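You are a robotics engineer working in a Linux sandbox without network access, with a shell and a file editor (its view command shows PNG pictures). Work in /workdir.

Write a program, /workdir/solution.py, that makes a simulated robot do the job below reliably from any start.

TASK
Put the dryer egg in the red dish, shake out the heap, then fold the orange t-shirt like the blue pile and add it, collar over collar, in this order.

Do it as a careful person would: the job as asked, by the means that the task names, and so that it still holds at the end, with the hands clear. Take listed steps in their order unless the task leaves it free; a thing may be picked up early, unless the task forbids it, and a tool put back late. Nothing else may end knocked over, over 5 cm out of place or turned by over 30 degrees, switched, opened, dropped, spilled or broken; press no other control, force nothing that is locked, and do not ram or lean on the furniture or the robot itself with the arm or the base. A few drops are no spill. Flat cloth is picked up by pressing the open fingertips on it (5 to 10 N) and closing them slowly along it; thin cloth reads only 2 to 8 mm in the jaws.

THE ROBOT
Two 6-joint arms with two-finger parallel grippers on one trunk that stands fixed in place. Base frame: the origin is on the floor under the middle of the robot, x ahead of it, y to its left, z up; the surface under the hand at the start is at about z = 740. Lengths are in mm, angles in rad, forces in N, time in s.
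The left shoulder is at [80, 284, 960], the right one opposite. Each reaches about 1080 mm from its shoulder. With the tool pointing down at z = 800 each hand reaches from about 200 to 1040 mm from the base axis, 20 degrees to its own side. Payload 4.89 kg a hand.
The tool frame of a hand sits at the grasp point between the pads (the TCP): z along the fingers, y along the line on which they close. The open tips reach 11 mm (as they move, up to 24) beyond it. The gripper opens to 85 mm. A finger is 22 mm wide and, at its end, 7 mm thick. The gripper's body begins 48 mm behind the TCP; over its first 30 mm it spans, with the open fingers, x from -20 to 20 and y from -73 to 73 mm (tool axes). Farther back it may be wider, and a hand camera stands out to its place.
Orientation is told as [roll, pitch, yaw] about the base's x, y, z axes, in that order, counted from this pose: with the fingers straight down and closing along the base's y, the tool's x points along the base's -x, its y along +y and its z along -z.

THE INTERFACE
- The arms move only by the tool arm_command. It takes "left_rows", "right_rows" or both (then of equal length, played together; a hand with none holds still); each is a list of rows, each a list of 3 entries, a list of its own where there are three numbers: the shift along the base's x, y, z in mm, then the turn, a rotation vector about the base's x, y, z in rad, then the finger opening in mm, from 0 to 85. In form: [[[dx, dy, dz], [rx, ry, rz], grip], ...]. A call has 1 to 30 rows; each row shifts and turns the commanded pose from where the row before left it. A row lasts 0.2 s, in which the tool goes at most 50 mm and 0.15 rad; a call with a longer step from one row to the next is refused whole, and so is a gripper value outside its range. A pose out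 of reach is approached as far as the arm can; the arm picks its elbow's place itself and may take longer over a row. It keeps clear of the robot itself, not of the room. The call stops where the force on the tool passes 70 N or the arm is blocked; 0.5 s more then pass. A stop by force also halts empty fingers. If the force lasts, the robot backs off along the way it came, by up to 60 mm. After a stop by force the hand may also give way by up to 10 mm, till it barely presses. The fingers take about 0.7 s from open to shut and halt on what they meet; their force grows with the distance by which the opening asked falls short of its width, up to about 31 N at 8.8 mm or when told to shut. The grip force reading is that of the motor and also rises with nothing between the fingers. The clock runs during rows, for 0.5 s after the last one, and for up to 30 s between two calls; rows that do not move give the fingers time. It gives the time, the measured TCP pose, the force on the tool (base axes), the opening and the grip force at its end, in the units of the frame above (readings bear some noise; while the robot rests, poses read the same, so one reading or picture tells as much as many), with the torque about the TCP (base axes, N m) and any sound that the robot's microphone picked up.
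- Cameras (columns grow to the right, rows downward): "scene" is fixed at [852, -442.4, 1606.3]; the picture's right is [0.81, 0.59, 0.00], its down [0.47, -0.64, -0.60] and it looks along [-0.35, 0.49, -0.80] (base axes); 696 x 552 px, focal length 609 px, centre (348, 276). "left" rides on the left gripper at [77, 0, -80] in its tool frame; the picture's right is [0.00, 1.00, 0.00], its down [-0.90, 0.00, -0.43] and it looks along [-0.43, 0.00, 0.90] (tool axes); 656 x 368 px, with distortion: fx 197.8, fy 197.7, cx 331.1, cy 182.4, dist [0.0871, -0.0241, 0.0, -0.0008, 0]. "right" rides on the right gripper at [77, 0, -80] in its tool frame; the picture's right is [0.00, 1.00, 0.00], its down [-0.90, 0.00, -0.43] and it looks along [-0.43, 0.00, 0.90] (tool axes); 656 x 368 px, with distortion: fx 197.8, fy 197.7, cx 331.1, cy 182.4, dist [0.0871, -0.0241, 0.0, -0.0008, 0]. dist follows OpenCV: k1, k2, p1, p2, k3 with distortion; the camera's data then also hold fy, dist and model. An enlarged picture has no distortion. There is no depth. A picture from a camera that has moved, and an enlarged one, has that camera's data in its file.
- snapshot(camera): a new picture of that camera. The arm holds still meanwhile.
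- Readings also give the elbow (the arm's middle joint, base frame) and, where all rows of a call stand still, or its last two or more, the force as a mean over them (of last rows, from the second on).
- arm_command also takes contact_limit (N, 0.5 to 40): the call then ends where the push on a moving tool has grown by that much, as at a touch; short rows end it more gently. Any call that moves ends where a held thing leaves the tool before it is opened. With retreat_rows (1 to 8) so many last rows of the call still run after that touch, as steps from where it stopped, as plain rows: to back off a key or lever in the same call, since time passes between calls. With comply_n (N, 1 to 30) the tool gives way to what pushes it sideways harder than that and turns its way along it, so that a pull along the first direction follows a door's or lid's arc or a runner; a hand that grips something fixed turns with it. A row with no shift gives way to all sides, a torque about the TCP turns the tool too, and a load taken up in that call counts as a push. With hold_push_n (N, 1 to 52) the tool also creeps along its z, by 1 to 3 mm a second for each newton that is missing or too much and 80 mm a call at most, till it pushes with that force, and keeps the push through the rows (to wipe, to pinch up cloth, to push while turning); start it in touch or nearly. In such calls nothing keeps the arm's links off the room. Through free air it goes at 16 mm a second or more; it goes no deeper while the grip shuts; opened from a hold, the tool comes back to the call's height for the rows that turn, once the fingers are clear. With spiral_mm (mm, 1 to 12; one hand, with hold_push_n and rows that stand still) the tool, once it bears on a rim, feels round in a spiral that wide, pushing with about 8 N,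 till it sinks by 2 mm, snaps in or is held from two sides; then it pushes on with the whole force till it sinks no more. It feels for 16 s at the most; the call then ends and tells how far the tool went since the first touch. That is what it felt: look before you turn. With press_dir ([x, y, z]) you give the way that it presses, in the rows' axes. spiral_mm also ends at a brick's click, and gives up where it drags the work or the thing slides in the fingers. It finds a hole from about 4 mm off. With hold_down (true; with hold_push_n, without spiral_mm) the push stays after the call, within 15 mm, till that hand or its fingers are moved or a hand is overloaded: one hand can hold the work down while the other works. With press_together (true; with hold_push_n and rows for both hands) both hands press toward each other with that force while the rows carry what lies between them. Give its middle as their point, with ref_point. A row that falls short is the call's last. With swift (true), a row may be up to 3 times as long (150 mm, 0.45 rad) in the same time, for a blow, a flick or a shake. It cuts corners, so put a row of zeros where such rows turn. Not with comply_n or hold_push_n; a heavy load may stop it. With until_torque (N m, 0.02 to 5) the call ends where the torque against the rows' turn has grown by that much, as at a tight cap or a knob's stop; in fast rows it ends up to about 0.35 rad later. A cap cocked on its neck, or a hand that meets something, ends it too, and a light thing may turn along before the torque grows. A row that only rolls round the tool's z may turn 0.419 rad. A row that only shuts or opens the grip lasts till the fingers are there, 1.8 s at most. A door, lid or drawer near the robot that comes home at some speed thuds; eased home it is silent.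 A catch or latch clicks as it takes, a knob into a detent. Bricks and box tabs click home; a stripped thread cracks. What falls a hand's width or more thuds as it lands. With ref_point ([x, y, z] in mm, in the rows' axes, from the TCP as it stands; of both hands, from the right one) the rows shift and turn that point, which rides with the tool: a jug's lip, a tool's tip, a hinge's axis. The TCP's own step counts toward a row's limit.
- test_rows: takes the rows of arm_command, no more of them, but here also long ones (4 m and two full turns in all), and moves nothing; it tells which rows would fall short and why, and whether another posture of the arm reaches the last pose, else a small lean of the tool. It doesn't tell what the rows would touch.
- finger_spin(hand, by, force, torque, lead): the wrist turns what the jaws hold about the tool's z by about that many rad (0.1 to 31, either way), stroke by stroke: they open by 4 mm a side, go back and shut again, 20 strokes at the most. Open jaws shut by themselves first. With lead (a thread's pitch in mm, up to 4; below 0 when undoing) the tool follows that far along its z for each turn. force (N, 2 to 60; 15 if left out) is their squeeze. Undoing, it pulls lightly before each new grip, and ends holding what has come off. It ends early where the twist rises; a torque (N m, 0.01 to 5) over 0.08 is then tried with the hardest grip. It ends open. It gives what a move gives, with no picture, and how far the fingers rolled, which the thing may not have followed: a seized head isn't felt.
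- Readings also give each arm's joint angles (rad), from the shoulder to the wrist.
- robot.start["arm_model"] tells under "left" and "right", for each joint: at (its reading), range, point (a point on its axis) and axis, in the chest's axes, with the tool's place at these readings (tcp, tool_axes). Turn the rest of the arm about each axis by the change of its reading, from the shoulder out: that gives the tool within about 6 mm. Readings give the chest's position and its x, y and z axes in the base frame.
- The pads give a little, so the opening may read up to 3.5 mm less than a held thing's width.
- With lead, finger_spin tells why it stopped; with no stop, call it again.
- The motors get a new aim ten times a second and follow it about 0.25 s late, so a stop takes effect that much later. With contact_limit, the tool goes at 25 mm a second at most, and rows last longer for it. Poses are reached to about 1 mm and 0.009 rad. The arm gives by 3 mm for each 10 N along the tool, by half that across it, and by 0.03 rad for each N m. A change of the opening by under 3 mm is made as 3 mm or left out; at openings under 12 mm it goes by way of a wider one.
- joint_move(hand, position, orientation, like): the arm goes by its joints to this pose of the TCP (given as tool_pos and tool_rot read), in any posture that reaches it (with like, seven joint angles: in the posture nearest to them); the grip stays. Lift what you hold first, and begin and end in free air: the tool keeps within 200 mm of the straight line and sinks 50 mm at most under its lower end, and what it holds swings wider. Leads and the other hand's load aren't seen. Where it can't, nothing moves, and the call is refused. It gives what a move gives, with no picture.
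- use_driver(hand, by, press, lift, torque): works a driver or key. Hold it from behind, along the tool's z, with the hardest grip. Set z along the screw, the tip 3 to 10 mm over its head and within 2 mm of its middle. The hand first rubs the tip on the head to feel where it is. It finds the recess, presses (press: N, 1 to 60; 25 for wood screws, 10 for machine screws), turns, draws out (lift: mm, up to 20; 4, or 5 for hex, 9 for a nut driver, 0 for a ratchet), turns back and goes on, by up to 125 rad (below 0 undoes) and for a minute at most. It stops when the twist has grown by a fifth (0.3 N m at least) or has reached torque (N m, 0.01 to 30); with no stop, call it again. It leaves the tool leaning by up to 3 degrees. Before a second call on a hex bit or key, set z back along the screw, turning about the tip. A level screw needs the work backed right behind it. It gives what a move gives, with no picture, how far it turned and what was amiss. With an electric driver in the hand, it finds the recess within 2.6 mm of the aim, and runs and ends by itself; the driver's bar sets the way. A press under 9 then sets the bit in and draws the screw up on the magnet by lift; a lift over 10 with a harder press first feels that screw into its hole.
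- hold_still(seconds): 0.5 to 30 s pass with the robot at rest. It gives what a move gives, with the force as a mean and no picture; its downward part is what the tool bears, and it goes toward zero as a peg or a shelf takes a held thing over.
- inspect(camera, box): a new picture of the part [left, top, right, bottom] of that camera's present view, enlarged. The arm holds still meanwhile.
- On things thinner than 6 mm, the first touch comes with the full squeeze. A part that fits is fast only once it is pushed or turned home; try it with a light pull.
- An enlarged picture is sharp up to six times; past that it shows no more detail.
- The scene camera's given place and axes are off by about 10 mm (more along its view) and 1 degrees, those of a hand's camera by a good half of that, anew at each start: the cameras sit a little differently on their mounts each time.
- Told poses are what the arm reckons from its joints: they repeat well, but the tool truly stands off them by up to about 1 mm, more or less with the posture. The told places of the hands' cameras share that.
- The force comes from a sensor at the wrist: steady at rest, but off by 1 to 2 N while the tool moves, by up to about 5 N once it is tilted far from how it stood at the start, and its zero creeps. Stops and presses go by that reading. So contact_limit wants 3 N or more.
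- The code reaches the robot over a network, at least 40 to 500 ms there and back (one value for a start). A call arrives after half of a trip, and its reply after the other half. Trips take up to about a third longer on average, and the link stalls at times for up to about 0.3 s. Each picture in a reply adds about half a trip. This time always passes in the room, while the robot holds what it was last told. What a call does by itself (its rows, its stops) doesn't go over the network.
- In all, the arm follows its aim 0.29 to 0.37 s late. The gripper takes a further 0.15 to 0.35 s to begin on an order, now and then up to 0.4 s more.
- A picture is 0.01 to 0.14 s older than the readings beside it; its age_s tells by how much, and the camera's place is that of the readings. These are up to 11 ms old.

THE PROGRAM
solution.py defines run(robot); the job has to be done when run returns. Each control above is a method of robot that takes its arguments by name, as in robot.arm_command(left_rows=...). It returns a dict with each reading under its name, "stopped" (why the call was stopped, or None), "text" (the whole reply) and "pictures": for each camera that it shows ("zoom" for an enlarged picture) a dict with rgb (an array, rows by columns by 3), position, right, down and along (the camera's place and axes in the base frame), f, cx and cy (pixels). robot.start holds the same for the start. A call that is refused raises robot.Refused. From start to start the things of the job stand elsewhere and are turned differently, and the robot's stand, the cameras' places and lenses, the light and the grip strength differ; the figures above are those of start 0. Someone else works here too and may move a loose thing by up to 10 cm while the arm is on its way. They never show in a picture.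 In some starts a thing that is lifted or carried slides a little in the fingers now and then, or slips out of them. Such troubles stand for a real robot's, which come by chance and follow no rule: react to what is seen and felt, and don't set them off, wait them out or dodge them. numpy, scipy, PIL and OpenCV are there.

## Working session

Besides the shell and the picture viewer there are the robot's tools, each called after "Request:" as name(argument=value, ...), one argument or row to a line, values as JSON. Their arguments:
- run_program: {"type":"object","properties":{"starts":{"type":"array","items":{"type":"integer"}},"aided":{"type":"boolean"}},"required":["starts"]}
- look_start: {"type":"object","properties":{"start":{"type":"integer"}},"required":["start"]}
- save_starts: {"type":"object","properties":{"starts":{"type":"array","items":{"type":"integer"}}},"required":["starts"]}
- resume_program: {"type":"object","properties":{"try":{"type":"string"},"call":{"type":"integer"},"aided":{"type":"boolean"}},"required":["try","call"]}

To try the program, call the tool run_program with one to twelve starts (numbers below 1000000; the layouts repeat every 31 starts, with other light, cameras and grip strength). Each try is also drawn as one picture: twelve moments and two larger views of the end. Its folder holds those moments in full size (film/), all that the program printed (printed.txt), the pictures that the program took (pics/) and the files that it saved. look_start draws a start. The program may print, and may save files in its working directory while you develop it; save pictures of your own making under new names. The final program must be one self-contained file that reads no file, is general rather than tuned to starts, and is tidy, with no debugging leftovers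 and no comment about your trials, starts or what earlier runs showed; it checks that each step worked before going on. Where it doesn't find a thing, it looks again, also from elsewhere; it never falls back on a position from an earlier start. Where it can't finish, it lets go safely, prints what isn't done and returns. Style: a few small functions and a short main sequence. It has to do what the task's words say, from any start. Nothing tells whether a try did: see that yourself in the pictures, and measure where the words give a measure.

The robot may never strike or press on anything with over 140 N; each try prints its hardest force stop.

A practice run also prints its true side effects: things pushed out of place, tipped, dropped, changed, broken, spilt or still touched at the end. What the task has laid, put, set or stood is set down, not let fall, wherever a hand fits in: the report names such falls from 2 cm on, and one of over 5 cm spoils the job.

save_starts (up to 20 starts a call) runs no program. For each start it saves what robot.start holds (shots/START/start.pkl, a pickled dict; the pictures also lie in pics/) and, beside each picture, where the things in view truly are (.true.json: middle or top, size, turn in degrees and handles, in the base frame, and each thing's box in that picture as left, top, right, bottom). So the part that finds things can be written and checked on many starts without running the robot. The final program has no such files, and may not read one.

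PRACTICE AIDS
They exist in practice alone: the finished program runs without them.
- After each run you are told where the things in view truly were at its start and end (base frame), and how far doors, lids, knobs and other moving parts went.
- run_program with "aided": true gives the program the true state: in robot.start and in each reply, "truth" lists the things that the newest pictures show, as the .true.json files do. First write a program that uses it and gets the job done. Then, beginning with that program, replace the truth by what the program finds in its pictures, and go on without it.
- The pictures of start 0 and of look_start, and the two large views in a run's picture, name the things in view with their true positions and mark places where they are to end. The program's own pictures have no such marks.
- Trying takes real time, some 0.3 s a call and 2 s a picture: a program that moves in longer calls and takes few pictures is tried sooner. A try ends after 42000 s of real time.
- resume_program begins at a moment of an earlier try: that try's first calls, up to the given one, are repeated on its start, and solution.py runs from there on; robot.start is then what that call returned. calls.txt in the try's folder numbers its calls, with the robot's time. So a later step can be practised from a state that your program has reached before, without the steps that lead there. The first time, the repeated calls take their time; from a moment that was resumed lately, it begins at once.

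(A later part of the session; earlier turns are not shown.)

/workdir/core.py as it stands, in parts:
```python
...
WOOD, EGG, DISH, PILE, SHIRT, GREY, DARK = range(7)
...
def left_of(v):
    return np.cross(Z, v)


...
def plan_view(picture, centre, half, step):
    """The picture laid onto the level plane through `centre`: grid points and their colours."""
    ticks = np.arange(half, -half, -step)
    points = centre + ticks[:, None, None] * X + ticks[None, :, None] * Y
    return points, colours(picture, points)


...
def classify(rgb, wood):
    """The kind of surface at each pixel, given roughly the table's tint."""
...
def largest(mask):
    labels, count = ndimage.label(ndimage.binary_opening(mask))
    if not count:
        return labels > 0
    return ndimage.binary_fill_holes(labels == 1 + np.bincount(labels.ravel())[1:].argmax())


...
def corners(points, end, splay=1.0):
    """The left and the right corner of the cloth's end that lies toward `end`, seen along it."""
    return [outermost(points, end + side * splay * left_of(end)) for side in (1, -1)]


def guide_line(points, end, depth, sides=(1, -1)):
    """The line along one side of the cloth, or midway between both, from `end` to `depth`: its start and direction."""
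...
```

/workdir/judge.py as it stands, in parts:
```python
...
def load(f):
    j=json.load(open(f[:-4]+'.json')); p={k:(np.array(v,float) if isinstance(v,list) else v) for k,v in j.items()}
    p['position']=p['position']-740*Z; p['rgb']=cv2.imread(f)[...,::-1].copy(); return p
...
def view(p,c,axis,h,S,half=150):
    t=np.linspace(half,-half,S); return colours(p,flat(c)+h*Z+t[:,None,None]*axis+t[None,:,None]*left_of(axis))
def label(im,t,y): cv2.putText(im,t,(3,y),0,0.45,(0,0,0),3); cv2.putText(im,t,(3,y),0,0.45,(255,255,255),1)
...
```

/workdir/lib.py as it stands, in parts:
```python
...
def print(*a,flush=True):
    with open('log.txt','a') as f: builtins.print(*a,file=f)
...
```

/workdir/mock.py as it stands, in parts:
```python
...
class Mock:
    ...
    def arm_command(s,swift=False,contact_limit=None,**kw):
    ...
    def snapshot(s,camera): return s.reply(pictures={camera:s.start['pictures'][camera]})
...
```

Request:
run_program(
  starts=[465,466,467,468,469,470,471,472,473,474,475,476],
  aided=false,
)

```text
start 465: the program ran to its end; ended at 305 s after 159 calls; force stops 0; side effects: none; picture: runs/048_start465/film.png
truly, at the start (base frame, mm): dryer egg middle [572.0, -144.0, 761.0], turned 155.0 degrees; egg dish top [585.0, -289.0, 745.0], turned -80.0 degrees; orange t-shirt middle [723.0, 395.0, 771.0], its own corners (two of the hem, then the upper outer ends) [[697.0, 374.0, 748.0], [723.0, 375.0, 741.0], [805.0, 330.0, 741.0], [667.0, 481.0, 742.0]], the middle of its top edge [760.0, 424.0, 742.0], 21% lying open; red dish middle [585.0, -289.0, 755.0], turned -80.0 degrees; folded blue t-shirt middle [796.0, -290.0, 771.0], turned -88.0 degrees; folded blue t-shirt middle [794.0, -286.0, 750.0],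 turned -90.0 degrees
truly, at the end (base frame, mm): dryer egg middle [595.0, -291.0, 766.0], turned 143.0 degrees; egg dish top [585.0, -289.0, 745.0], turned -80.0 degrees; orange t-shirt middle [730.0, 44.0, 746.0], its own corners (two of the hem, then the upper outer ends) [[948.0, 205.0, 742.0], [941.0, -109.0, 746.0], [606.0, -191.0, 748.0], [622.0, 280.0, 749.0]], the middle of its top edge [629.0, 49.0, 745.0], 86% lying open
spread: the neck stays pleated
spread: the shirt does not lie flat
spread: the shirt does not lie flat
Not done: shake out the heap; fold the t-shirt; add it to the pile

start 466: the program ran to its end; ended at 313 s after 141 calls; force stops 0; side effects: none; picture: runs/048_start466/film.png
truly, at the start (base frame, mm): dryer egg middle [747.0, -166.0, 761.0], turned -124.0 degrees; egg dish top [890.0, -288.0, 745.0], turned -38.0 degrees; orange t-shirt middle [533.0, 276.0, 771.0], its own corners (two of the hem, then the upper outer ends) [[523.0, 244.0, 748.0], [544.0, 260.0, 741.0], [637.0, 271.0, 741.0], [437.0, 315.0, 742.0]], the middle of its top edge [545.0, 321.0, 742.0], 22% lying open
truly, at the end (base frame, mm): dryer egg middle [890.0, -288.0, 766.0], turned -92.0 degrees; egg dish top [890.0, -288.0, 745.0], turned -38.0 degrees; orange t-shirt middle [1059.0, -159.0, 796.0], its own corners (two of the hem, then the upper outer ends) [[1119.0, -81.0, 791.0], [1135.0, -125.0, 790.0], [1056.0, -97.0, 789.0], [1086.0, -176.0, 794.0]], the middle of its top edge [1147.0, -106.0, 784.0], 25% lying open

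start 467: the program ran to its end; ended at 255 s after 139 calls; force stops 0; side effects: none; picture: runs/048_start467/film.png
truly, at the start (base frame, mm): dryer egg middle [475.0, -165.0, 761.0], turned 154.0 degrees; egg dish top [445.0, -354.0, 745.0], turned -97.0 degrees; orange t-shirt middle [584.0, 329.0, 770.0], its own corners (two of the hem, then the upper outer ends) [[551.0, 329.0, 748.0], [572.0, 314.0, 741.0], [610.0, 228.0, 741.0], [593.0, 432.0, 742.0]], the middle of its top edge [631.0, 330.0, 742.0], 21% lying open; folded blue t-shirt middle [666.0, -384.0, 771.0], turned -81.0 degrees; folded blue t-shirt middle [665.0, -375.0, 750.0], turned -83.0 degrees; red dish middle [445.0, -354.0, 755.0], turned -97.0 degrees
truly, at the end (base frame, mm): dryer egg middle [449.0, -352.0, 766.0], turned 123.0 degrees; egg dish top [445.0, -354.0, 745.0], turned -97.0 degrees; orange t-shirt middle [655.0, -387.0, 795.0], its own corners (two of the hem, then the upper outer ends) [[744.0, -330.0, 791.0], [730.0, -374.0, 790.0], [682.0, -330.0, 791.0], [678.0, -418.0, 793.0]], the middle of its top edge [755.0, -358.0, 784.0], 26% lying open; red dish middle [445.0, -354.0, 755.0], turned -97.0 degrees

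start 468: the program ran to its end; ended at 270 s after 137 calls; force stops 0; side effects: none; picture: runs/048_start468/film.png
truly, at the start (base frame, mm): dryer egg middle [341.0, -550.0, 761.0], turned 143.0 degrees; egg dish top [319.0, -754.0, 745.0], turned -91.0 degrees; orange t-shirt middle [510.0, -157.0, 771.0], its own corners (two of the hem, then the upper outer ends) [[482.0, -175.0, 748.0], [508.0, -176.0, 741.0], [586.0, -228.0, 741.0], [462.0, -66.0, 742.0]], the middle of its top edge [549.0, -131.0, 742.0], 21% lying open; red dish middle [319.0, -754.0, 755.0], turned -91.0 degrees
truly, at the end (base frame, mm): dryer egg middle [323.0, -755.0, 766.0], turned 126.0 degrees; egg dish top [319.0, -754.0, 745.0], turned -91.0 degrees; orange t-shirt middle [536.0, -777.0, 796.0], its own corners (two of the hem, then the upper outer ends) [[640.0, -761.0, 791.0], [640.0, -797.0, 795.0], [517.0, -729.0, 790.0], [545.0, -801.0, 798.0]], the middle of its top edge [632.0, -782.0, 789.0], 23% lying open; red dish middle [319.0, -754.0, 755.0], turned -91.0 degrees; folded blue t-shirt middle [551.0, -780.0, 771.0], turned -92.0 degrees; folded blue t-shirt middle [549.0, -779.0, 750.0], turned -95.0 degrees

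start 469: the program ran to its end; ended at 208 s after 120 calls; force stops 3, the hardest at 105 N; side effects: none; picture: runs/048_start469/film.png
truly, at the start (base frame, mm): dryer egg middle [304.0, -554.0, 761.0], turned 175.0 degrees; egg dish top [281.0, -708.0, 745.0], turned -93.0 degrees; orange t-shirt middle [483.0, -94.0, 770.0], its own corners (two of the hem, then the upper outer ends) [[451.0, -106.0, 748.0], [477.0, -112.0, 741.0], [542.0, -179.0, 741.0], [454.0, 6.0, 742.0]], the middle of its top edge [526.0, -76.0, 742.0], 22% lying open; red dish middle [281.0, -708.0, 755.0], turned -93.0 degrees
truly, at the end (base frame, mm): dryer egg middle [278.0, -704.0, 766.0], turned -149.0 degrees; egg dish top [281.0, -708.0, 745.0], turned -93.0 degrees; orange t-shirt middle [426.0, -57.0, 744.0], its own corners (two of the hem, then the upper outer ends) [[647.0, 95.0, 751.0], [640.0, -217.0, 742.0], [312.0, -283.0, 748.0], [338.0, 190.0, 745.0]], the middle of its top edge [233.0, -49.0, 742.0], 95% lying open; red dish middle [281.0, -708.0, 755.0], turned -93.0 degrees; folded blue t-shirt middle [521.0, -728.0, 771.0], turned -109.0 degrees; folded blue t-shirt middle [519.0, -722.0, 750.0], turned -112.0 degrees
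spread: stopped in row 1 (right hand): the force on the tool passed its limit at 105 N (the readings are from after the stop); the commanded pose is now the measured one
spread: stopped in row 1 (right hand): the force on the tool passed its limit at 83 N (the readings are from after the stop); the commanded pose is now the measured one
spread: stopped in row 1 (right hand): the force on the tool passed its limit at 87 N (the readings are from after the stop); the commanded pose is now the measured one
Not done: shake out the heap; fold the t-shirt; add it to the pile

start 470: the program ran to its end; ended at 278 s after 138 calls; force stops 0; side effects: none; picture: runs/048_start470/film.png
truly, at the start (base frame, mm): dryer egg middle [609.0, -81.0, 761.0], turned 166.0 degrees; egg dish top [583.0, -245.0, 745.0], turned -79.0 degrees; orange t-shirt middle [683.0, 394.0, 771.0], its own corners (two of the hem, then the upper outer ends) [[654.0, 378.0, 748.0], [680.0, 375.0, 741.0], [755.0, 319.0, 741.0], [640.0, 489.0, 742.0]], the middle of its top edge [724.0, 418.0, 742.0], 21% lying open; red dish middle [583.0, -245.0, 755.0], turned -79.0 degrees; folded blue t-shirt middle [797.0, -241.0, 771.0], turned -90.0 degrees; folded blue t-shirt middle [795.0, -239.0, 750.0], turned -92.0 degrees
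truly, at the end (base frame, mm): dryer egg middle [584.0, -243.0, 766.0], turned 139.0 degrees; egg dish top [583.0, -245.0, 745.0], turned -79.0 degrees; orange t-shirt middle [783.0, -245.0, 797.0], its own corners (two of the hem, then the upper outer ends) [[886.0, -229.0, 798.0], [878.0, -253.0, 799.0], [798.0, -179.0, 791.0], [789.0, -286.0, 794.0]], the middle of its top edge [882.0, -255.0, 802.0], 24% lying open

start 471: the program ran to its end; ended at 266 s after 140 calls; force stops 0; side effects: none; picture: runs/048_start471/film.png
truly, at the start (base frame, mm): dryer egg middle [611.0, -150.0, 761.0], turned -177.0 degrees; egg dish top [585.0, -338.0, 745.0], turned -80.0 degrees; orange t-shirt middle [802.0, 353.0, 770.0], its own corners (two of the hem, then the upper outer ends) [[768.0, 348.0, 748.0], [792.0, 336.0, 741.0], [842.0, 257.0, 741.0], [794.0, 456.0, 742.0]], the middle of its top edge [848.0, 361.0, 742.0], 21% lying open; red dish middle [585.0, -338.0, 755.0], turned -80.0 degrees; folded blue t-shirt middle [819.0, -314.0, 771.0], turned -101.0 degrees; folded blue t-shirt middle [818.0, -314.0, 750.0], turned -103.0 degrees
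truly, at the end (base frame, mm): dryer egg middle [586.0, -333.0, 766.0], turned -133.0 degrees; egg dish top [585.0, -338.0, 745.0], turned -80.0 degrees; orange t-shirt middle [804.0, -310.0, 797.0], its own corners (two of the hem, then the upper outer ends) [[909.0, -307.0, 792.0], [886.0, -346.0, 791.0], [817.0, -270.0, 791.0], [806.0, -352.0, 794.0]], the middle of its top edge [905.0, -328.0, 788.0], 23% lying open

start 472: the program ran to its end; ended at 354 s after 156 calls; force stops 1, the hardest at 90 N; side effects: none; picture: runs/048_start472/film.png
truly, at the start (base frame, mm): dryer egg middle [480.0, 7.0, 761.0], turned 177.0 degrees; egg dish top [435.0, -191.0, 745.0], turned -89.0 degrees; orange t-shirt middle [646.0, 492.0, 770.0], its own corners (two of the hem, then the upper outer ends) [[613.0, 484.0, 748.0], [638.0, 475.0, 741.0], [696.0, 401.0, 741.0], [628.0, 594.0, 742.0]], the middle of its top edge [691.0, 505.0, 742.0], 21% lying open; folded blue t-shirt middle [644.0, -194.0, 771.0], turned -90.0 degrees; folded blue t-shirt middle [642.0, -192.0, 750.0], turned -93.0 degrees; red dish middle [435.0, -191.0, 755.0], turned -89.0 degrees
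truly, at the end (base frame, mm): dryer egg middle [431.0, -188.0, 766.0], turned -147.0 degrees; egg dish top [435.0, -191.0, 745.0], turned -89.0 degrees; orange t-shirt middle [584.0, 144.0, 745.0], its own corners (two of the hem, then the upper outer ends) [[793.0, 306.0, 742.0], [795.0, -10.0, 751.0], [457.0, -93.0, 749.0], [472.0, 387.0, 745.0]], the middle of its top edge [491.0, 151.0, 742.0], 86% lying open
spread: stopped in row 1 (left hand): the force on the tool passed its limit at 90 N (the readings are from after the stop); the commanded pose is now the measured one
spread: the shirt does not lie flat
spread: the shirt does not lie flat
Not done: shake out the heap; fold the t-shirt; add it to the pile

start 473: the program ran to its end; ended at 277 s after 138 calls; force stops 0; side effects: none; picture: runs/048_start473/film.png
truly, at the start (base frame, mm): dryer egg middle [589.0, -144.0, 761.0], turned -167.0 degrees; egg dish top [600.0, -318.0, 745.0], turned -91.0 degrees; orange t-shirt middle [712.0, 365.0, 771.0], its own corners (two of the hem, then the upper outer ends) [[682.0, 350.0, 748.0], [708.0, 347.0, 741.0], [781.0, 287.0, 741.0], [673.0, 461.0, 742.0]], the middle of its top edge [753.0, 388.0, 742.0], 22% lying open; red dish middle [600.0, -318.0, 755.0], turned -91.0 degrees; folded blue t-shirt middle [822.0, -296.0, 771.0], turned -109.0 degrees; folded blue t-shirt middle [820.0, -291.0, 750.0], turned -111.0 degrees
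truly, at the end (base frame, mm): dryer egg middle [603.0, -314.0, 766.0], turned -144.0 degrees; egg dish top [600.0, -318.0, 745.0], turned -91.0 degrees; orange t-shirt middle [816.0, -292.0, 795.0], its own corners (two of the hem, then the upper outer ends) [[923.0, -297.0, 790.0], [895.0, -336.0, 792.0], [855.0, -250.0, 790.0], [815.0, -336.0, 798.0]], the middle of its top edge [912.0, -329.0, 792.0], 25% lying open

start 474: the program ran to its end; ended at 297 s after 140 calls; force stops 0; side effects: none; picture: runs/048_start474/film.png
truly, at the start (base frame, mm): dryer egg middle [553.0, -192.0, 761.0], turned 171.0 degrees; egg dish top [540.0, -390.0, 745.0], turned -98.0 degrees; orange t-shirt middle [675.0, 221.0, 770.0], its own corners (two of the hem, then the upper outer ends) [[642.0, 214.0, 748.0], [666.0, 204.0, 741.0], [720.0, 127.0, 741.0], [662.0, 324.0, 742.0]], the middle of its top edge [721.0, 232.0, 742.0], 22% lying open; red dish middle [540.0, -390.0, 755.0], turned -98.0 degrees; folded blue t-shirt middle [749.0, -407.0, 771.0], turned -93.0 degrees
truly, at the end (base frame, mm): dryer egg middle [547.0, -389.0, 766.0], turned -150.0 degrees; egg dish top [540.0, -390.0, 745.0], turned -98.0 degrees; orange t-shirt middle [731.0, -418.0, 796.0], its own corners (two of the hem, then the upper outer ends) [[834.0, -379.0, 792.0], [814.0, -433.0, 792.0], [717.0, -389.0, 791.0], [747.0, -469.0, 794.0]], the middle of its top edge [836.0, -417.0, 788.0], 24% lying open; red dish middle [540.0, -390.0, 755.0], turned -98.0 degrees

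start 475: the program ran to its end; ended at 257 s after 138 calls; force stops 0; side effects: none; picture: runs/048_start475/film.png
truly, at the start (base frame, mm): dryer egg middle [485.0, -125.0, 761.0], turned 151.0 degrees; egg dish top [507.0, -287.0, 745.0], turned -87.0 degrees; orange t-shirt middle [612.0, 286.0, 771.0], its own corners (two of the hem, then the upper outer ends) [[580.0, 276.0, 748.0], [605.0, 268.0, 741.0], [667.0, 198.0, 741.0], [588.0, 387.0, 742.0]], the middle of its top edge [656.0, 302.0, 742.0], 21% lying open; folded blue t-shirt middle [723.0, -285.0, 771.0], turned -83.0 degrees; folded blue t-shirt middle [724.0, -278.0, 750.0], turned -86.0 degrees; red dish middle [507.0, -287.0, 755.0], turned -87.0 degrees
truly, at the end (base frame, mm): dryer egg middle [514.0, -289.0, 766.0], turned 128.0 degrees; egg dish top [507.0, -287.0, 745.0], turned -87.0 degrees; orange t-shirt middle [710.0, -284.0, 794.0], its own corners (two of the hem, then the upper outer ends) [[800.0, -228.0, 791.0], [799.0, -287.0, 792.0], [719.0, -223.0, 790.0], [733.0, -330.0, 794.0]], the middle of its top edge [811.0, -262.0, 786.0], 25% lying open

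start 476: the program ran to its end; ended at 288 s after 136 calls; force stops 0; side effects: none; picture: runs/048_start476/film.png
truly, at the start (base frame, mm): dryer egg middle [419.0, -83.0, 761.0], turned 163.0 degrees; egg dish top [442.0, -302.0, 745.0], turned -77.0 degrees; orange t-shirt middle [575.0, 263.0, 770.0], its own corners (two of the hem, then the upper outer ends) [[542.0, 265.0, 748.0], [562.0, 249.0, 741.0], [594.0, 161.0, 741.0], [591.0, 365.0, 742.0]], the middle of its top edge [622.0, 261.0, 742.0], 21% lying open; folded blue t-shirt middle [667.0, -305.0, 771.0], turned -78.0 degrees; folded blue t-shirt middle [666.0, -296.0, 750.0], turned -81.0 degrees; red dish middle [442.0, -302.0, 755.0], turned -77.0 degrees
truly, at the end (base frame, mm): dryer egg middle [448.0, -301.0, 766.0], turned 145.0 degrees; egg dish top [442.0, -302.0, 745.0], turned -77.0 degrees; orange t-shirt middle [649.0, -310.0, 795.0], its own corners (two of the hem, then the upper outer ends) [[747.0, -250.0, 792.0], [753.0, -318.0, 791.0], [663.0, -270.0, 790.0], [664.0, -343.0, 797.0]], the middle of its top edge [736.0, -263.0, 794.0], 25% lying open; red dish middle [442.0, -302.0, 755.0], turned -77.0 degrees
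```

```bash
cd /workdir; sed -n 60,125p runs/048_start469/calls.txt | tr '\n' ';'; echo; ls runs/048_start469/pics | grep png | tr '\n' ' '; echo; sed -n 60,160p runs/048_start472/calls.txt | tr '\n' ';'; echo;  ls runs/048_start472/pics | grep png | tr '\n' ' '; echo; sed -n 60,160p runs/048_start465/calls.txt | tr '\n' ';'; echo; ls runs/048_start465/pics | grep png | tr '\n' ' '
cat > tmp/seq.py <<'E'
"""python tmp/seq.py FIRST RUN... : plan views of the zoom pictures from the FIRSTth on"""
import sys,glob; sys.path.insert(0,'/workdir')
from judge import *
rows=[]; n=int(sys.argv[2])
for r in sys.argv[3:]:
    L=[]
    for f in sorted(glob.glob(f'runs/{r}/pics/*_zoom.png'))[int(sys.argv[1]):][:n]:
        p=load(f); c=p['position']+p['along']*(4-p['position'][2])/p['along'][2]; im=view(p,c,X,4,320,330); label(im,r[-3:]+' '+f[-12:-9],14); L.append(im)
    while len(L)<n: L.append(L[0]*0)
    rows+=[np.hstack(L[i:i+6]) for i in range(0,n,6)]
cv2.imwrite('tmp/v.png',np.vstack(rows)[...,::-1])
E
python tmp/seq.py 15 6 048_start465 048_start469 048_start472
```

```text
60 109.6 s arm_command;61 110.9 s arm_command;62 113.0 s arm_command;63 117.2 s arm_command;64 117.2 s inspect;65 118.7 s arm_command;66 118.7 s inspect;67 123.4 s arm_command;68 125.7 s arm_command;69 126.8 s arm_command;70 127.7 s arm_command;71 129.4 s arm_command;72 136.2 s arm_command;73 138.6 s arm_command;74 139.7 s arm_command;75 143.3 s arm_command;76 143.4 s inspect;77 147.2 s arm_command;78 148.6 s arm_command;79 149.7 s arm_command;80 150.6 s arm_command;81 151.5 s arm_command;82 152.6 s arm_command;83 154.1 s arm_command;84 155.3 s arm_command;85 157.4 s arm_command;86 158.5 s arm_command;87 162.0 s arm_command;88 162.1 s inspect;89 163.5 s arm_command;90 163.8 s inspect;91 165.2 s arm_command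;92 165.3 s inspect;93 169.4 s arm_command;94 170.9 s arm_command;95 172.0 s arm_command;96 173.0 s arm_command;97 175.1 s arm_command;98 176.0 s arm_command;99 177.7 s arm_command;100 178.8 s arm_command;101 180.6 s arm_command;102 181.7 s arm_command;103 184.7 s arm_command;104 184.8 s inspect;105 186.1 s arm_command;106 186.2 s inspect;107 187.6 s arm_command;108 187.7 s inspect;109 191.1 s arm_command;110 192.4 s arm_command;111 193.5 s arm_command;112 194.4 s arm_command;113 195.4 s arm_command;114 198.2 s arm_command;115 199.1 s arm_command;116 200.8 s arm_command;117 201.9 s arm_command;118 203.6 s arm_command;119 204.8 s arm_command;120 207.8 s arm_command;
000_left.png 000_right.png 000_scene.png 002_left.png 004_right.png 006_left.png 007_right.png 010_zoom.png 012_zoom.png 024_zoom.png 026_zoom.png 029_zoom.png 031_zoom.png 034_zoom.png 036_zoom.png 039_zoom.png 041_zoom.png 044_zoom.png 046_zoom.png 049_zoom.png 051_zoom.png 064_zoom.png 082_zoom.png 084_zoom.png 096_zoom.png 110_zoom.png 113_zoom.png 115_zoom.png 129_zoom.png 131_zoom.png 133_zoom.png 
60 135.6 s arm_command;61 139.2 s arm_command;62 141.6 s arm_command;63 145.1 s arm_command;64 145.5 s inspect;65 148.8 s arm_command;66 149.2 s inspect;67 153.4 s arm_command;68 155.0 s arm_command;69 156.5 s arm_command;70 158.6 s arm_command;71 165.8 s arm_command;72 167.7 s arm_command;73 169.2 s arm_command;74 173.1 s arm_command;75 173.5 s inspect;76 177.1 s arm_command;77 178.7 s arm_command;78 180.2 s arm_command;79 181.4 s arm_command;80 182.8 s arm_command;81 185.2 s arm_command;82 186.7 s arm_command;83 188.8 s arm_command;84 190.2 s arm_command;85 193.3 s arm_command;86 193.7 s inspect;87 195.8 s arm_command;88 196.2 s inspect;89 198.1 s arm_command;90 198.4 s inspect;91 201.9 s arm_command;92 203.6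 s arm_command;93 205.1 s arm_command;94 211.1 s arm_command;95 213.8 s arm_command;96 217.4 s arm_command;97 221.0 s arm_command;98 224.9 s arm_command;99 228.3 s arm_command;100 229.8 s arm_command;101 233.3 s arm_command;102 233.7 s inspect;103 237.8 s arm_command;104 239.4 s arm_command;105 240.9 s arm_command;106 242.3 s arm_command;107 244.6 s arm_command;108 251.6 s arm_command;109 254.1 s arm_command;110 255.6 s arm_command;111 259.5 s arm_command;112 259.9 s inspect;113 261.8 s arm_command;114 262.2 s inspect;115 264.3 s arm_command;116 265.7 s arm_command;117 267.0 s arm_command;118 268.4 s arm_command;119 270.7 s arm_command;120 271.1 s inspect;121 273.0 s arm_command;122 273.6 s inspect;123 275.5 s arm_command;124 275.9 s inspect;125 278.0 s arm_command;126 278.4 s inspect;127 281.9 s arm_command;128 283.6 s arm_command;129 285.1 s arm_command;130 291.1 s arm_command;131 293.9 s arm_command;132 297.9 s arm_command;133 301.5 s arm_command;134 305.4 s arm_command;135 308.3 s arm_command;136 309.9 s arm_command;137 313.4 s arm_command;138 313.8 s inspect;139 315.8 s arm_command;140 316.1 s inspect;141 320.3 s arm_command;142 321.9 s arm_command;143 323.4 s arm_command;144 325.9 s arm_command;145 332.9 s arm_command;146 335.4 s arm_command;147 336.9 s arm_command;148 340.8 s arm_command;149 341.2 s inspect;150 343.2 s arm_command;151 343.6 s inspect;152 345.5 s arm_command;153 346.9 s arm_command;154 348.2 s arm_command;155 349.8 s arm_command;156 354.1 s arm_command;
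000_left.png 000_right.png 000_scene.png 002_left.png 003_right.png 006_left.png 007_right.png 009_zoom.png 012_zoom.png 024_zoom.png 026_zoom.png 029_zoom.png 031_zoom.png 034_zoom.png 036_zoom.png 039_zoom.png 042_zoom.png 044_zoom.png 047_zoom.png 049_zoom.png 052_zoom.png 066_zoom.png 084_zoom.png 086_zoom.png 097_zoom.png 110_zoom.png 112_zoom.png 115_zoom.png 129_zoom.png 141_zoom.png 143_zoom.png 150_zoom.png 152_zoom.png 154_zoom.png 156_zoom.png 170_zoom.png 173_zoom.png 183_zoom.png 185_zoom.png 
60 104.2 s arm_command;61 107.7 s arm_command;62 112.0 s arm_command;63 113.1 s arm_command;64 116.0 s arm_command;65 116.0 s inspect;66 121.2 s arm_command;67 123.3 s arm_command;68 124.4 s arm_command;69 126.1 s arm_command;70 132.9 s arm_command;71 134.4 s arm_command;72 135.5 s arm_command;73 139.7 s arm_command;74 139.7 s inspect;75 144.1 s arm_command;76 146.2 s arm_command;77 147.3 s arm_command;78 148.2 s arm_command;79 150.1 s arm_command;80 151.2 s arm_command;81 154.4 s arm_command;82 154.5 s inspect;83 158.1 s arm_command;84 159.4 s arm_command;85 160.5 s arm_command;86 161.4 s arm_command;87 162.8 s arm_command;88 163.9 s arm_command;89 167.1 s arm_command;90 167.2 s inspect;91 169.1 s arm_command;92 170.2 s arm_command;93 171.1 s arm_command;94 172.2 s arm_command;95 173.8 s arm_command;96 173.8 s inspect;97 175.3 s arm_command;98 175.3 s inspect;99 178.9 s arm_command;100 180.3 s arm_command;101 181.4 s arm_command;102 182.3 s arm_command;103 183.2 s arm_command;104 185.7 s arm_command;105 188.1 s arm_command;106 192.2 s arm_command;107 195.4 s arm_command;108 199.0 s arm_command;109 202.0 s arm_command;110 203.1 s arm_command;111 206.0 s arm_command;112 206.1 s inspect;113 210.8 s arm_command;114 212.9 s arm_command;115 214.0 s arm_command;116 215.7 s arm_command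;117 222.5 s arm_command;118 224.7 s arm_command;119 225.8 s arm_command;120 230.6 s arm_command;121 230.7 s inspect;122 233.1 s arm_command;123 234.2 s arm_command;124 235.1 s arm_command;125 236.2 s arm_command;126 237.8 s arm_command;127 237.8 s inspect;128 239.2 s arm_command;129 239.3 s inspect;130 240.7 s arm_command;131 240.8 s inspect;132 243.9 s arm_command;133 245.2 s arm_command;134 246.3 s arm_command;135 247.2 s arm_command;136 250.3 s arm_command;137 252.8 s arm_command;138 257.0 s arm_command;139 260.2 s arm_command;140 263.8 s arm_command;141 266.4 s arm_command;142 268.3 s arm_command;143 271.7 s arm_command;144 271.8 s inspect;145 275.9 s arm_command;146 277.1 s arm_command;147 278.2 s arm_command;148 279.1 s arm_command;149 280.8 s arm_command;150 287.5 s arm_command;151 289.6 s arm_command;152 290.7 s arm_command;153 295.6 s arm_command;154 295.7 s inspect;155 298.1 s arm_command;156 299.2 s arm_command;157 300.1 s arm_command;158 301.2 s arm_command;159 305.2 s arm_command;
000_left.png 000_right.png 000_scene.png 002_left.png 003_right.png 006_left.png 007_right.png 009_zoom.png 012_zoom.png 024_zoom.png 026_zoom.png 028_zoom.png 031_zoom.png 033_zoom.png 036_zoom.png 038_zoom.png 041_zoom.png 043_zoom.png 045_zoom.png 048_zoom.png 050_zoom.png 064_zoom.png 082_zoom.png 093_zoom.png 103_zoom.png 112_zoom.png 119_zoom.png 121_zoom.png 138_zoom.png 149_zoom.png 156_zoom.png 158_zoom.png 160_zoom.png 175_zoom.png 187_zoom.png 
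```

View /workdir/tmp/v.png

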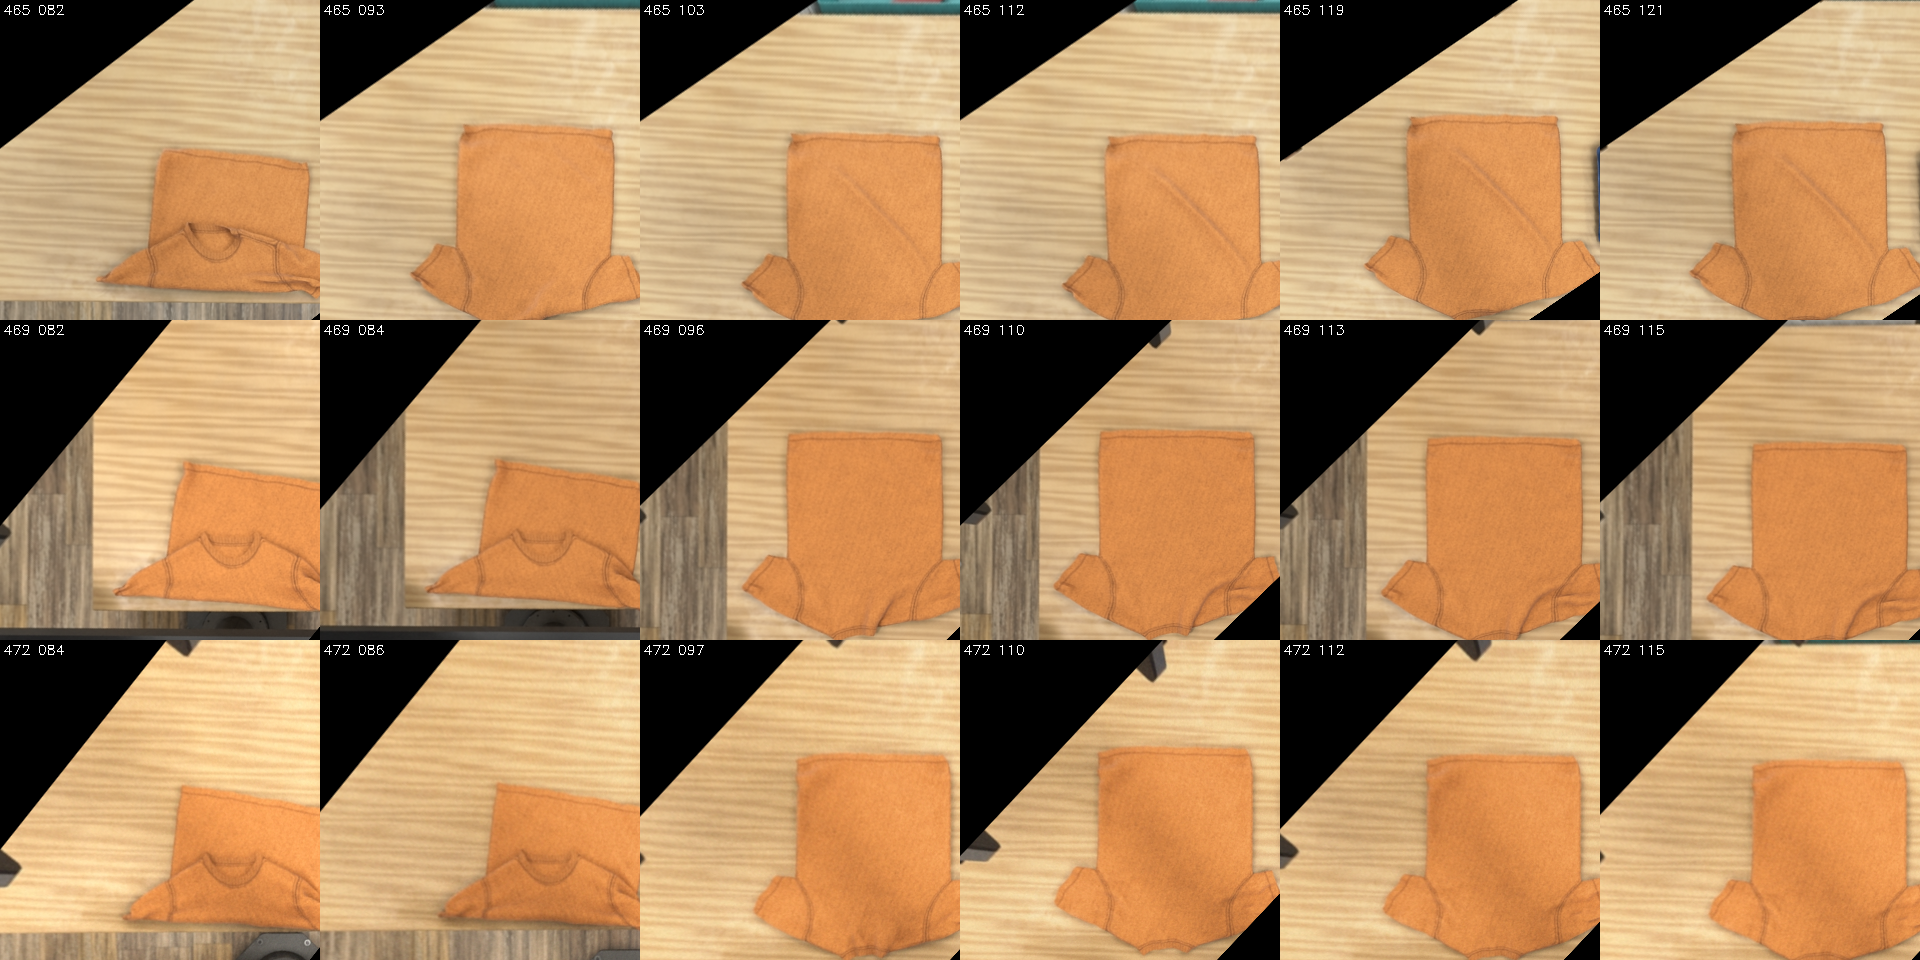

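```bash
cd /workdir && cat > solution.py <<'E'
import numpy as np
def show(r):
    print(r.get('clock'),r.get('stopped'))
    for h in('left','right'): print('  ',h,*[np.round(r[h+k],3).tolist() for k in('_tool_pos','_tool_rot','_force','_moment','_gripper_width','_finger_force','_joint angles')])
def run(robot):
    r=robot.start; show(r); print(r['text'])
    for _ in range(3):
        ex={h:r[h+'_force'][2]-6 for h in('left','right')}; print('excess',ex)
        r=robot.arm_command(**{h+'_rows':[[[0,0,ex[h]/4],[0,0,0],0]] for h in ex}); show(r)
        if r['stopped']: print(r['text']); break
    robot.snapshot(camera='right'); robot.snapshot(camera='scene')
E
cat > tmp/tips.py <<'E'
import sys,glob; sys.path.insert(0,'/workdir')
from judge import *
def seen2(p,h):
    c=p['position']+p['along']*(h-p['position'][2])/p['along'][2]; G,rgb=plan_view(p,c,520,1.5)
    return G[largest(ndimage.binary_closing(classify(rgb,W)==SHIRT,iterations=2))]
L=[]
for f in sys.argv[1:]:
    s,k=f.split(':'); p=load(f'runs/048_start{s}/pics/{k}_zoom.png'); F=seen2(p,4); hem,axis=guide_line(F,X,200); t=corners(F,-axis,.17); print(f,np.round(t),np.linalg.norm(np.subtract(*t)),np.ptp(F@axis))
    c=hem-280*axis; im=view(p,c,axis,4,600,300)[100:]
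    for q in t: cv2.circle(im,(int(300-(q-c)@left_of(axis)),int(200-(q-c)@axis)),3,(0,0,255),-1)
    label(im,f,14); L.append(im)
while len(L)%3: L.append(L[0]*0)
cv2.imwrite('tmp/v.png',np.vstack([np.hstack(L[i:i+3]) for i in range(0,len(L),3)])[...,::-1])
E
python tmp/tips.py 465:093 465:103 465:112 465:138 465:149 469:096
```

```text
465:093 [[544. 112.   0.]
 [544. 114.   0.]] 2.25 434.4369813688875
465:103 [[537.  99.   0.]
 [537. 101.   0.]] 1.5 433.5844180213494
465:112 [[532.  87.   0.]
 [532.  87.   0.]] 0.0 433.4864244935659
465:138 [[ 540. -186.    0.]
 [ 548.  297.    0.]] 482.3142939256518 313.85554822655365
465:149 [[ 605. -143.    0.]
 [ 604.  201.    0.]] 344.25326795834485 372.6237364939211
469:096 [[228. -69.   0.]
 [218. -13.   0.]] 57.088746701955195 436.09287205659336
```

View /workdir/tmp/v.png

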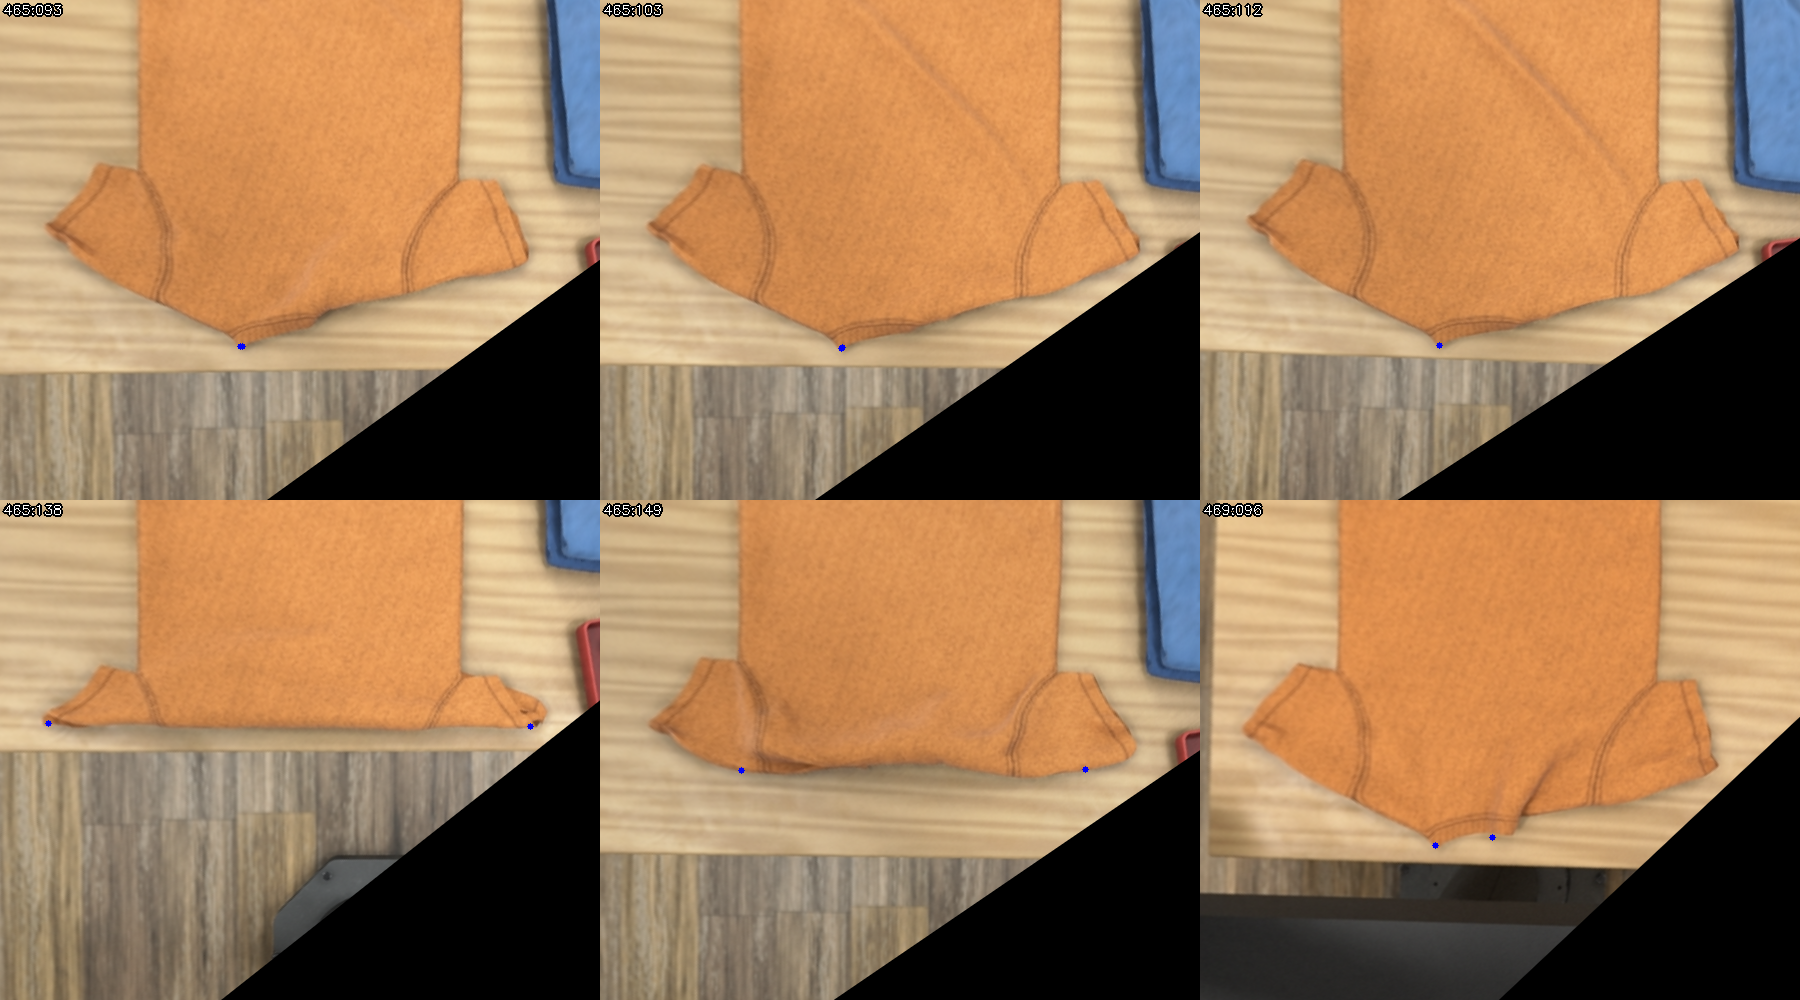

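Request:
resume_program(
  try="048_start469",
  call=79,
  aided=false,
)

```text
start 469: the program ran to its end; ended at 153 s after 5 calls; force stops 0; side effects: child tee is still touched; picture: runs/049_start469/film.png
truly, at the start (base frame, mm): dryer egg middle [304.0, -554.0, 761.0], turned 175.0 degrees; egg dish top [281.0, -708.0, 745.0], turned -93.0 degrees; orange t-shirt middle [483.0, -94.0, 770.0], its own corners (two of the hem, then the upper outer ends) [[451.0, -106.0, 748.0], [477.0, -112.0, 741.0], [542.0, -179.0, 741.0], [454.0, 6.0, 742.0]], the middle of its top edge [526.0, -76.0, 742.0], 22% lying open; red dish middle [281.0, -708.0, 755.0], turned -93.0 degrees
truly, at the end (base frame, mm): dryer egg middle [278.0, -704.0, 766.0], turned -149.0 degrees; egg dish top [281.0, -708.0, 745.0], turned -93.0 degrees; orange t-shirt middle [425.0, -56.0, 744.0], its own corners (two of the hem, then the upper outer ends) [[646.0, 95.0, 751.0], [642.0, -214.0, 742.0], [303.0, -270.0, 743.0], [323.0, 183.0, 756.0]], the middle of its top edge [234.0, -54.0, 745.0], 94% lying open
149.7 None
   left [284.1, 91.2, 766.3] [0.007, 0.003, -1.55] [-0.3, -0.1, 3.5] [0.02, -0.02, 0.0] 0.0 21.5 [0.634, 0.284, 0.0, 2.449, 2.737, 1.578, -0.916]
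   right [280.1, -185.4, 765.8] [0.002, 0.009, 1.59] [-1.7, -0.8, 6.9] [0.07, 0.02, 0.02] 0.0 22.4 [0.394, 0.161, 0.0, 2.653, 2.808, 1.578, -1.197]
clock: 149.7
left_tool_pos: [284.1, 91.2, 766.3]
left_tool_rot: [0.007, 0.003, -1.55]
left_force: [-0.3, -0.1, 3.5]
left_moment: [0.02, -0.02, 0.0]
left_gripper_width: 0.0
left_finger_force: 21.5
left_joint angles: [0.634, 0.284, 0.0, 2.449, 2.737, 1.578, -0.916]
left_elbow: [152.0, 344.0, 1367.9]
right_tool_pos: [280.1, -185.4, 765.8]
right_tool_rot: [0.002, 0.009, 1.59]
right_force: [-1.7, -0.8, 6.9]
right_moment: [0.07, 0.02, 0.02]
right_gripper_width: 0.0
right_finger_force: 22.4
right_joint angles: [0.394, 0.161, 0.0, 2.653, 2.808, 1.578, -1.197]
right_elbow: [120.1, -386.9, 1379.9]
left joints allow a turn about the tool's z of: [2.094, -3.84]
right joints allow a turn about the tool's z of: [4.189, -1.745]
chest position: [-0.0, 0.0, 959.9]
chest axes: [[1.0, 0.0, -0.0001], [0.0, 1.0, 0.0], [0.0001, 0.0, 1.0]]
excess {'left': -2.5, 'right': 0.9000000000000004}
150.6 None
   left [284.1, 91.1, 765.5] [0.007, 0.003, -1.55] [-2.7, 2.5, 11.5] [-0.15, 0.09, 0.01] 0.0 21.3 [0.634, 0.286, 0.0, 2.45, 2.74, 1.578, -0.916]
   right [279.5, -185.4, 766.6] [0.005, 0.011, 1.59] [-1.4, -1.1, 3.3] [0.13, -0.16, 0.04] 0.0 22.4 [0.394, 0.157, 0.0, 2.651, 2.8, 1.578, -1.196]
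excess {'left': 5.5, 'right': -2.7}
151.5 None
   left [283.8, 91.2, 766.0] [0.005, 0.005, -1.55] [0.5, 0.3, 4.8] [-0.1, -0.05, 0.02] 0.0 22.2 [0.634, 0.284, 0.0, 2.449, 2.737, 1.578, -0.915]
   right [280.3, -184.3, 766.7] [0.0, 0.009, 1.59] [2.1, -0.4, 2.1] [0.1, 0.22, 0.05] 0.0 22.8 [0.396, 0.159, 0.0, 2.651, 2.806, 1.578, -1.196]
excess {'left': -1.2000000000000002, 'right': -3.9}
152.4 None
   left [284.4, 91.2, 765.7] [0.007, 0.003, -1.55] [-0.9, 1.2, 5.6] [-0.24, 0.15, -0.01] 0.0 21.8 [0.634, 0.286, 0.0, 2.449, 2.738, 1.578, -0.916]
   right [279.3, -185.2, 767.3] [0.005, 0.01, 1.59] [-1.4, 0.3, 3.9] [-0.06, -0.08, 0.01] 0.0 22.3 [0.394, 0.152, 0.0, 2.649, 2.793, 1.578, -1.196]
```

```bash
cd /workdir && cat > solution.py <<'E'
import numpy as np
H=('left','right')
def show(t,r):
    print(t,r.get('clock'),*[f"{h[0]} {r[h+'_tool_pos']} F{r[h+'_force']} w{r[h+'_gripper_width']}" for h in H],(r.get('stopped') or '')[:90])
def run(robot):
    def go(t,dz,grip=0,n=1,**k):
        r=robot.arm_command(**{h+'_rows':[[[0,0,dz/n],[0,0,0],grip]]*n for h in H},**k); show(t,r); return r
    for _ in range(4): go('hold',0)
    go('down',-1.5)
    for _ in range(5): go('hold',0)
    go('up',10); go('open',0,30); go('down',-10,30,2)
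    for _ in range(5): go('open hold',0,30)
    go('up',6,30); go('shut',0,0)
    go('push',0,0,5,hold_push_n=4)
    for _ in range(4): go('push',0,0,3,hold_push_n=4)
    go('up',40)
E
```

```text
(no output)
```

Request:
resume_program(
  try="048_start469",
  call=79,
  aided=false,
)

```text
start 469: the program ran to its end; ended at 178 s after 26 calls; force stops 1, the hardest at 88 N; side effects: child tee is still touched; picture: runs/050_start469/film.png
truly, at the start (base frame, mm): dryer egg middle [304.0, -554.0, 761.0], turned 175.0 degrees; egg dish top [281.0, -708.0, 745.0], turned -93.0 degrees; orange t-shirt middle [483.0, -94.0, 770.0], its own corners (two of the hem, then the upper outer ends) [[451.0, -106.0, 748.0], [477.0, -112.0, 741.0], [542.0, -179.0, 741.0], [454.0, 6.0, 742.0]], the middle of its top edge [526.0, -76.0, 742.0], 22% lying open; red dish middle [281.0, -708.0, 755.0], turned -93.0 degrees
truly, at the end (base frame, mm): dryer egg middle [278.0, -704.0, 766.0], turned -149.0 degrees; egg dish top [281.0, -708.0, 745.0], turned -93.0 degrees; orange t-shirt middle [424.0, -56.0, 746.0], its own corners (two of the hem, then the upper outer ends) [[647.0, 95.0, 751.0], [642.0, -214.0, 742.0], [301.0, -267.0, 745.0], [319.0, 181.0, 758.0]], the middle of its top edge [231.0, -49.0, 742.0], 93% lying open
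65.3] F[-4.6, 4.7, 28.2] w0.0 
down 154.5 l [284.0, 90.9, 766.3] F[0.0, 0.0, 2.3] w0.0 r [280.0, -185.2, 766.7] F[0.6, 0.9, 3.0] w0.0 stopped in row 1 (right hand): the force on the tool passed its limit at 88 N (the reading
hold 155.4 l [284.0, 90.8, 766.4] F[-0.6, 0.1, 1.5] w0.0 r [280.1, -185.0, 765.9] F[-0.6, 0.2, 7.0] w0.0 
hold 156.3 l [283.9, 90.8, 766.7] F[-0.4, 0.0, 1.2] w0.0 r [280.1, -185.0, 765.9] F[-0.4, 0.2, 7.0] w0.0 
hold 157.2 l [283.9, 90.8, 766.7] F[-0.2, 0.0, 1.1] w0.0 r [280.1, -185.0, 765.9] F[-0.3, 0.2, 6.5] w0.0 
hold 158.2 l [283.9, 90.8, 766.7] F[-0.6, 0.0, 1.1] w0.0 r [280.1, -185.0, 765.9] F[-0.3, 0.1, 6.6] w0.0 
hold 159.1 l [283.9, 90.8, 766.7] F[-0.4, 0.0, 1.3] w0.0 r [280.1, -185.0, 765.9] F[-0.2, 0.3, 6.8] w0.0 
up 160.0 l [283.8, 91.1, 776.4] F[-0.4, 0.1, 0.6] w0.0 r [280.0, -185.3, 775.4] F[0.3, -0.6, 0.6] w0.0 
open 161.6 l [284.0, 91.1, 776.4] F[-0.2, -0.1, 0.2] w30.0 r [280.1, -185.2, 775.4] F[0.6, -0.4, 0.2] w30.0 
down 162.7 l [284.2, 91.0, 766.9] F[-0.4, 0.2, 1.1] w30.0 r [280.2, -185.5, 765.9] F[-0.6, -0.9, 2.4] w30.0 
open hold 163.6 l [284.3, 91.0, 766.9] F[-0.5, 0.2, 1.0] w30.0 r [280.1, -185.5, 765.9] F[-0.3, -0.6, 2.1] w30.0 
open hold 164.6 l [284.3, 91.0, 766.9] F[-0.4, 0.2, 1.2] w30.0 r [280.1, -185.5, 765.9] F[-0.2, -0.3, 2.4] w30.0 
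open hold 165.5 l [284.3, 91.0, 766.9] F[-0.4, 0.1, 1.0] w30.0 r [280.1, -185.5, 765.9] F[-0.5, -0.5, 2.4] w30.0 
open hold 166.5 l [284.3, 91.0, 766.9] F[-0.4, 0.5, 1.1] w30.0 r [280.1, -185.5, 765.9] F[-0.3, -0.5, 2.2] w30.0 
open hold 167.4 l [284.3, 91.0, 766.9] F[-0.3, 0.1, 0.9] w30.0 r [280.1, -185.5, 765.9] F[-0.4, -0.5, 2.3] w30.0 
up 168.3 l [283.9, 91.0, 773.1] F[-0.2, 0.1, 0.5] w30.0 r [279.7, -185.2, 771.5] F[-0.5, -0.4, 1.5] w30.0 
shut 170.1 l [284.0, 91.0, 773.1] F[-0.2, 0.1, 0.3] w1.9 r [279.8, -185.2, 771.6] F[-0.7, -0.3, 1.7] w1.1 
push 171.8 l [284.3, 91.1, 769.6] F[-0.1, 0.1, 1.6] w1.9 r [279.9, -185.3, 770.1] F[-0.3, -0.5, 1.6] w1.1 
push 173.1 l [284.3, 91.0, 768.3] F[-0.2, 0.2, 2.4] w1.9 r [279.8, -185.2, 769.0] F[-0.3, -0.2, 3.0] w1.1 
push 174.4 l [284.3, 91.3, 767.5] F[-0.2, 0.3, 3.1] w1.9 r [279.8, -185.1, 768.7] F[-0.3, -0.3, 3.4] w1.1 
push 175.7 l [284.3, 91.4, 767.3] F[0.0, 0.4, 3.3] w1.9 r [279.9, -185.3, 768.3] F[-0.1, -0.2, 3.8] w1.1 
push 177.1 l [284.3, 91.4, 767.3] F[-0.1, 0.4, 3.5] w1.9 r [279.9, -185.3, 768.3] F[-0.2, -0.4, 3.7] w1.1 
up 178.0 l [284.0, 91.0, 805.6] F[-0.3, -0.1, 0.3] w1.9 r [280.1, -185.2, 807.7] F[-0.7, 0.3, 0.1] w1.1
```

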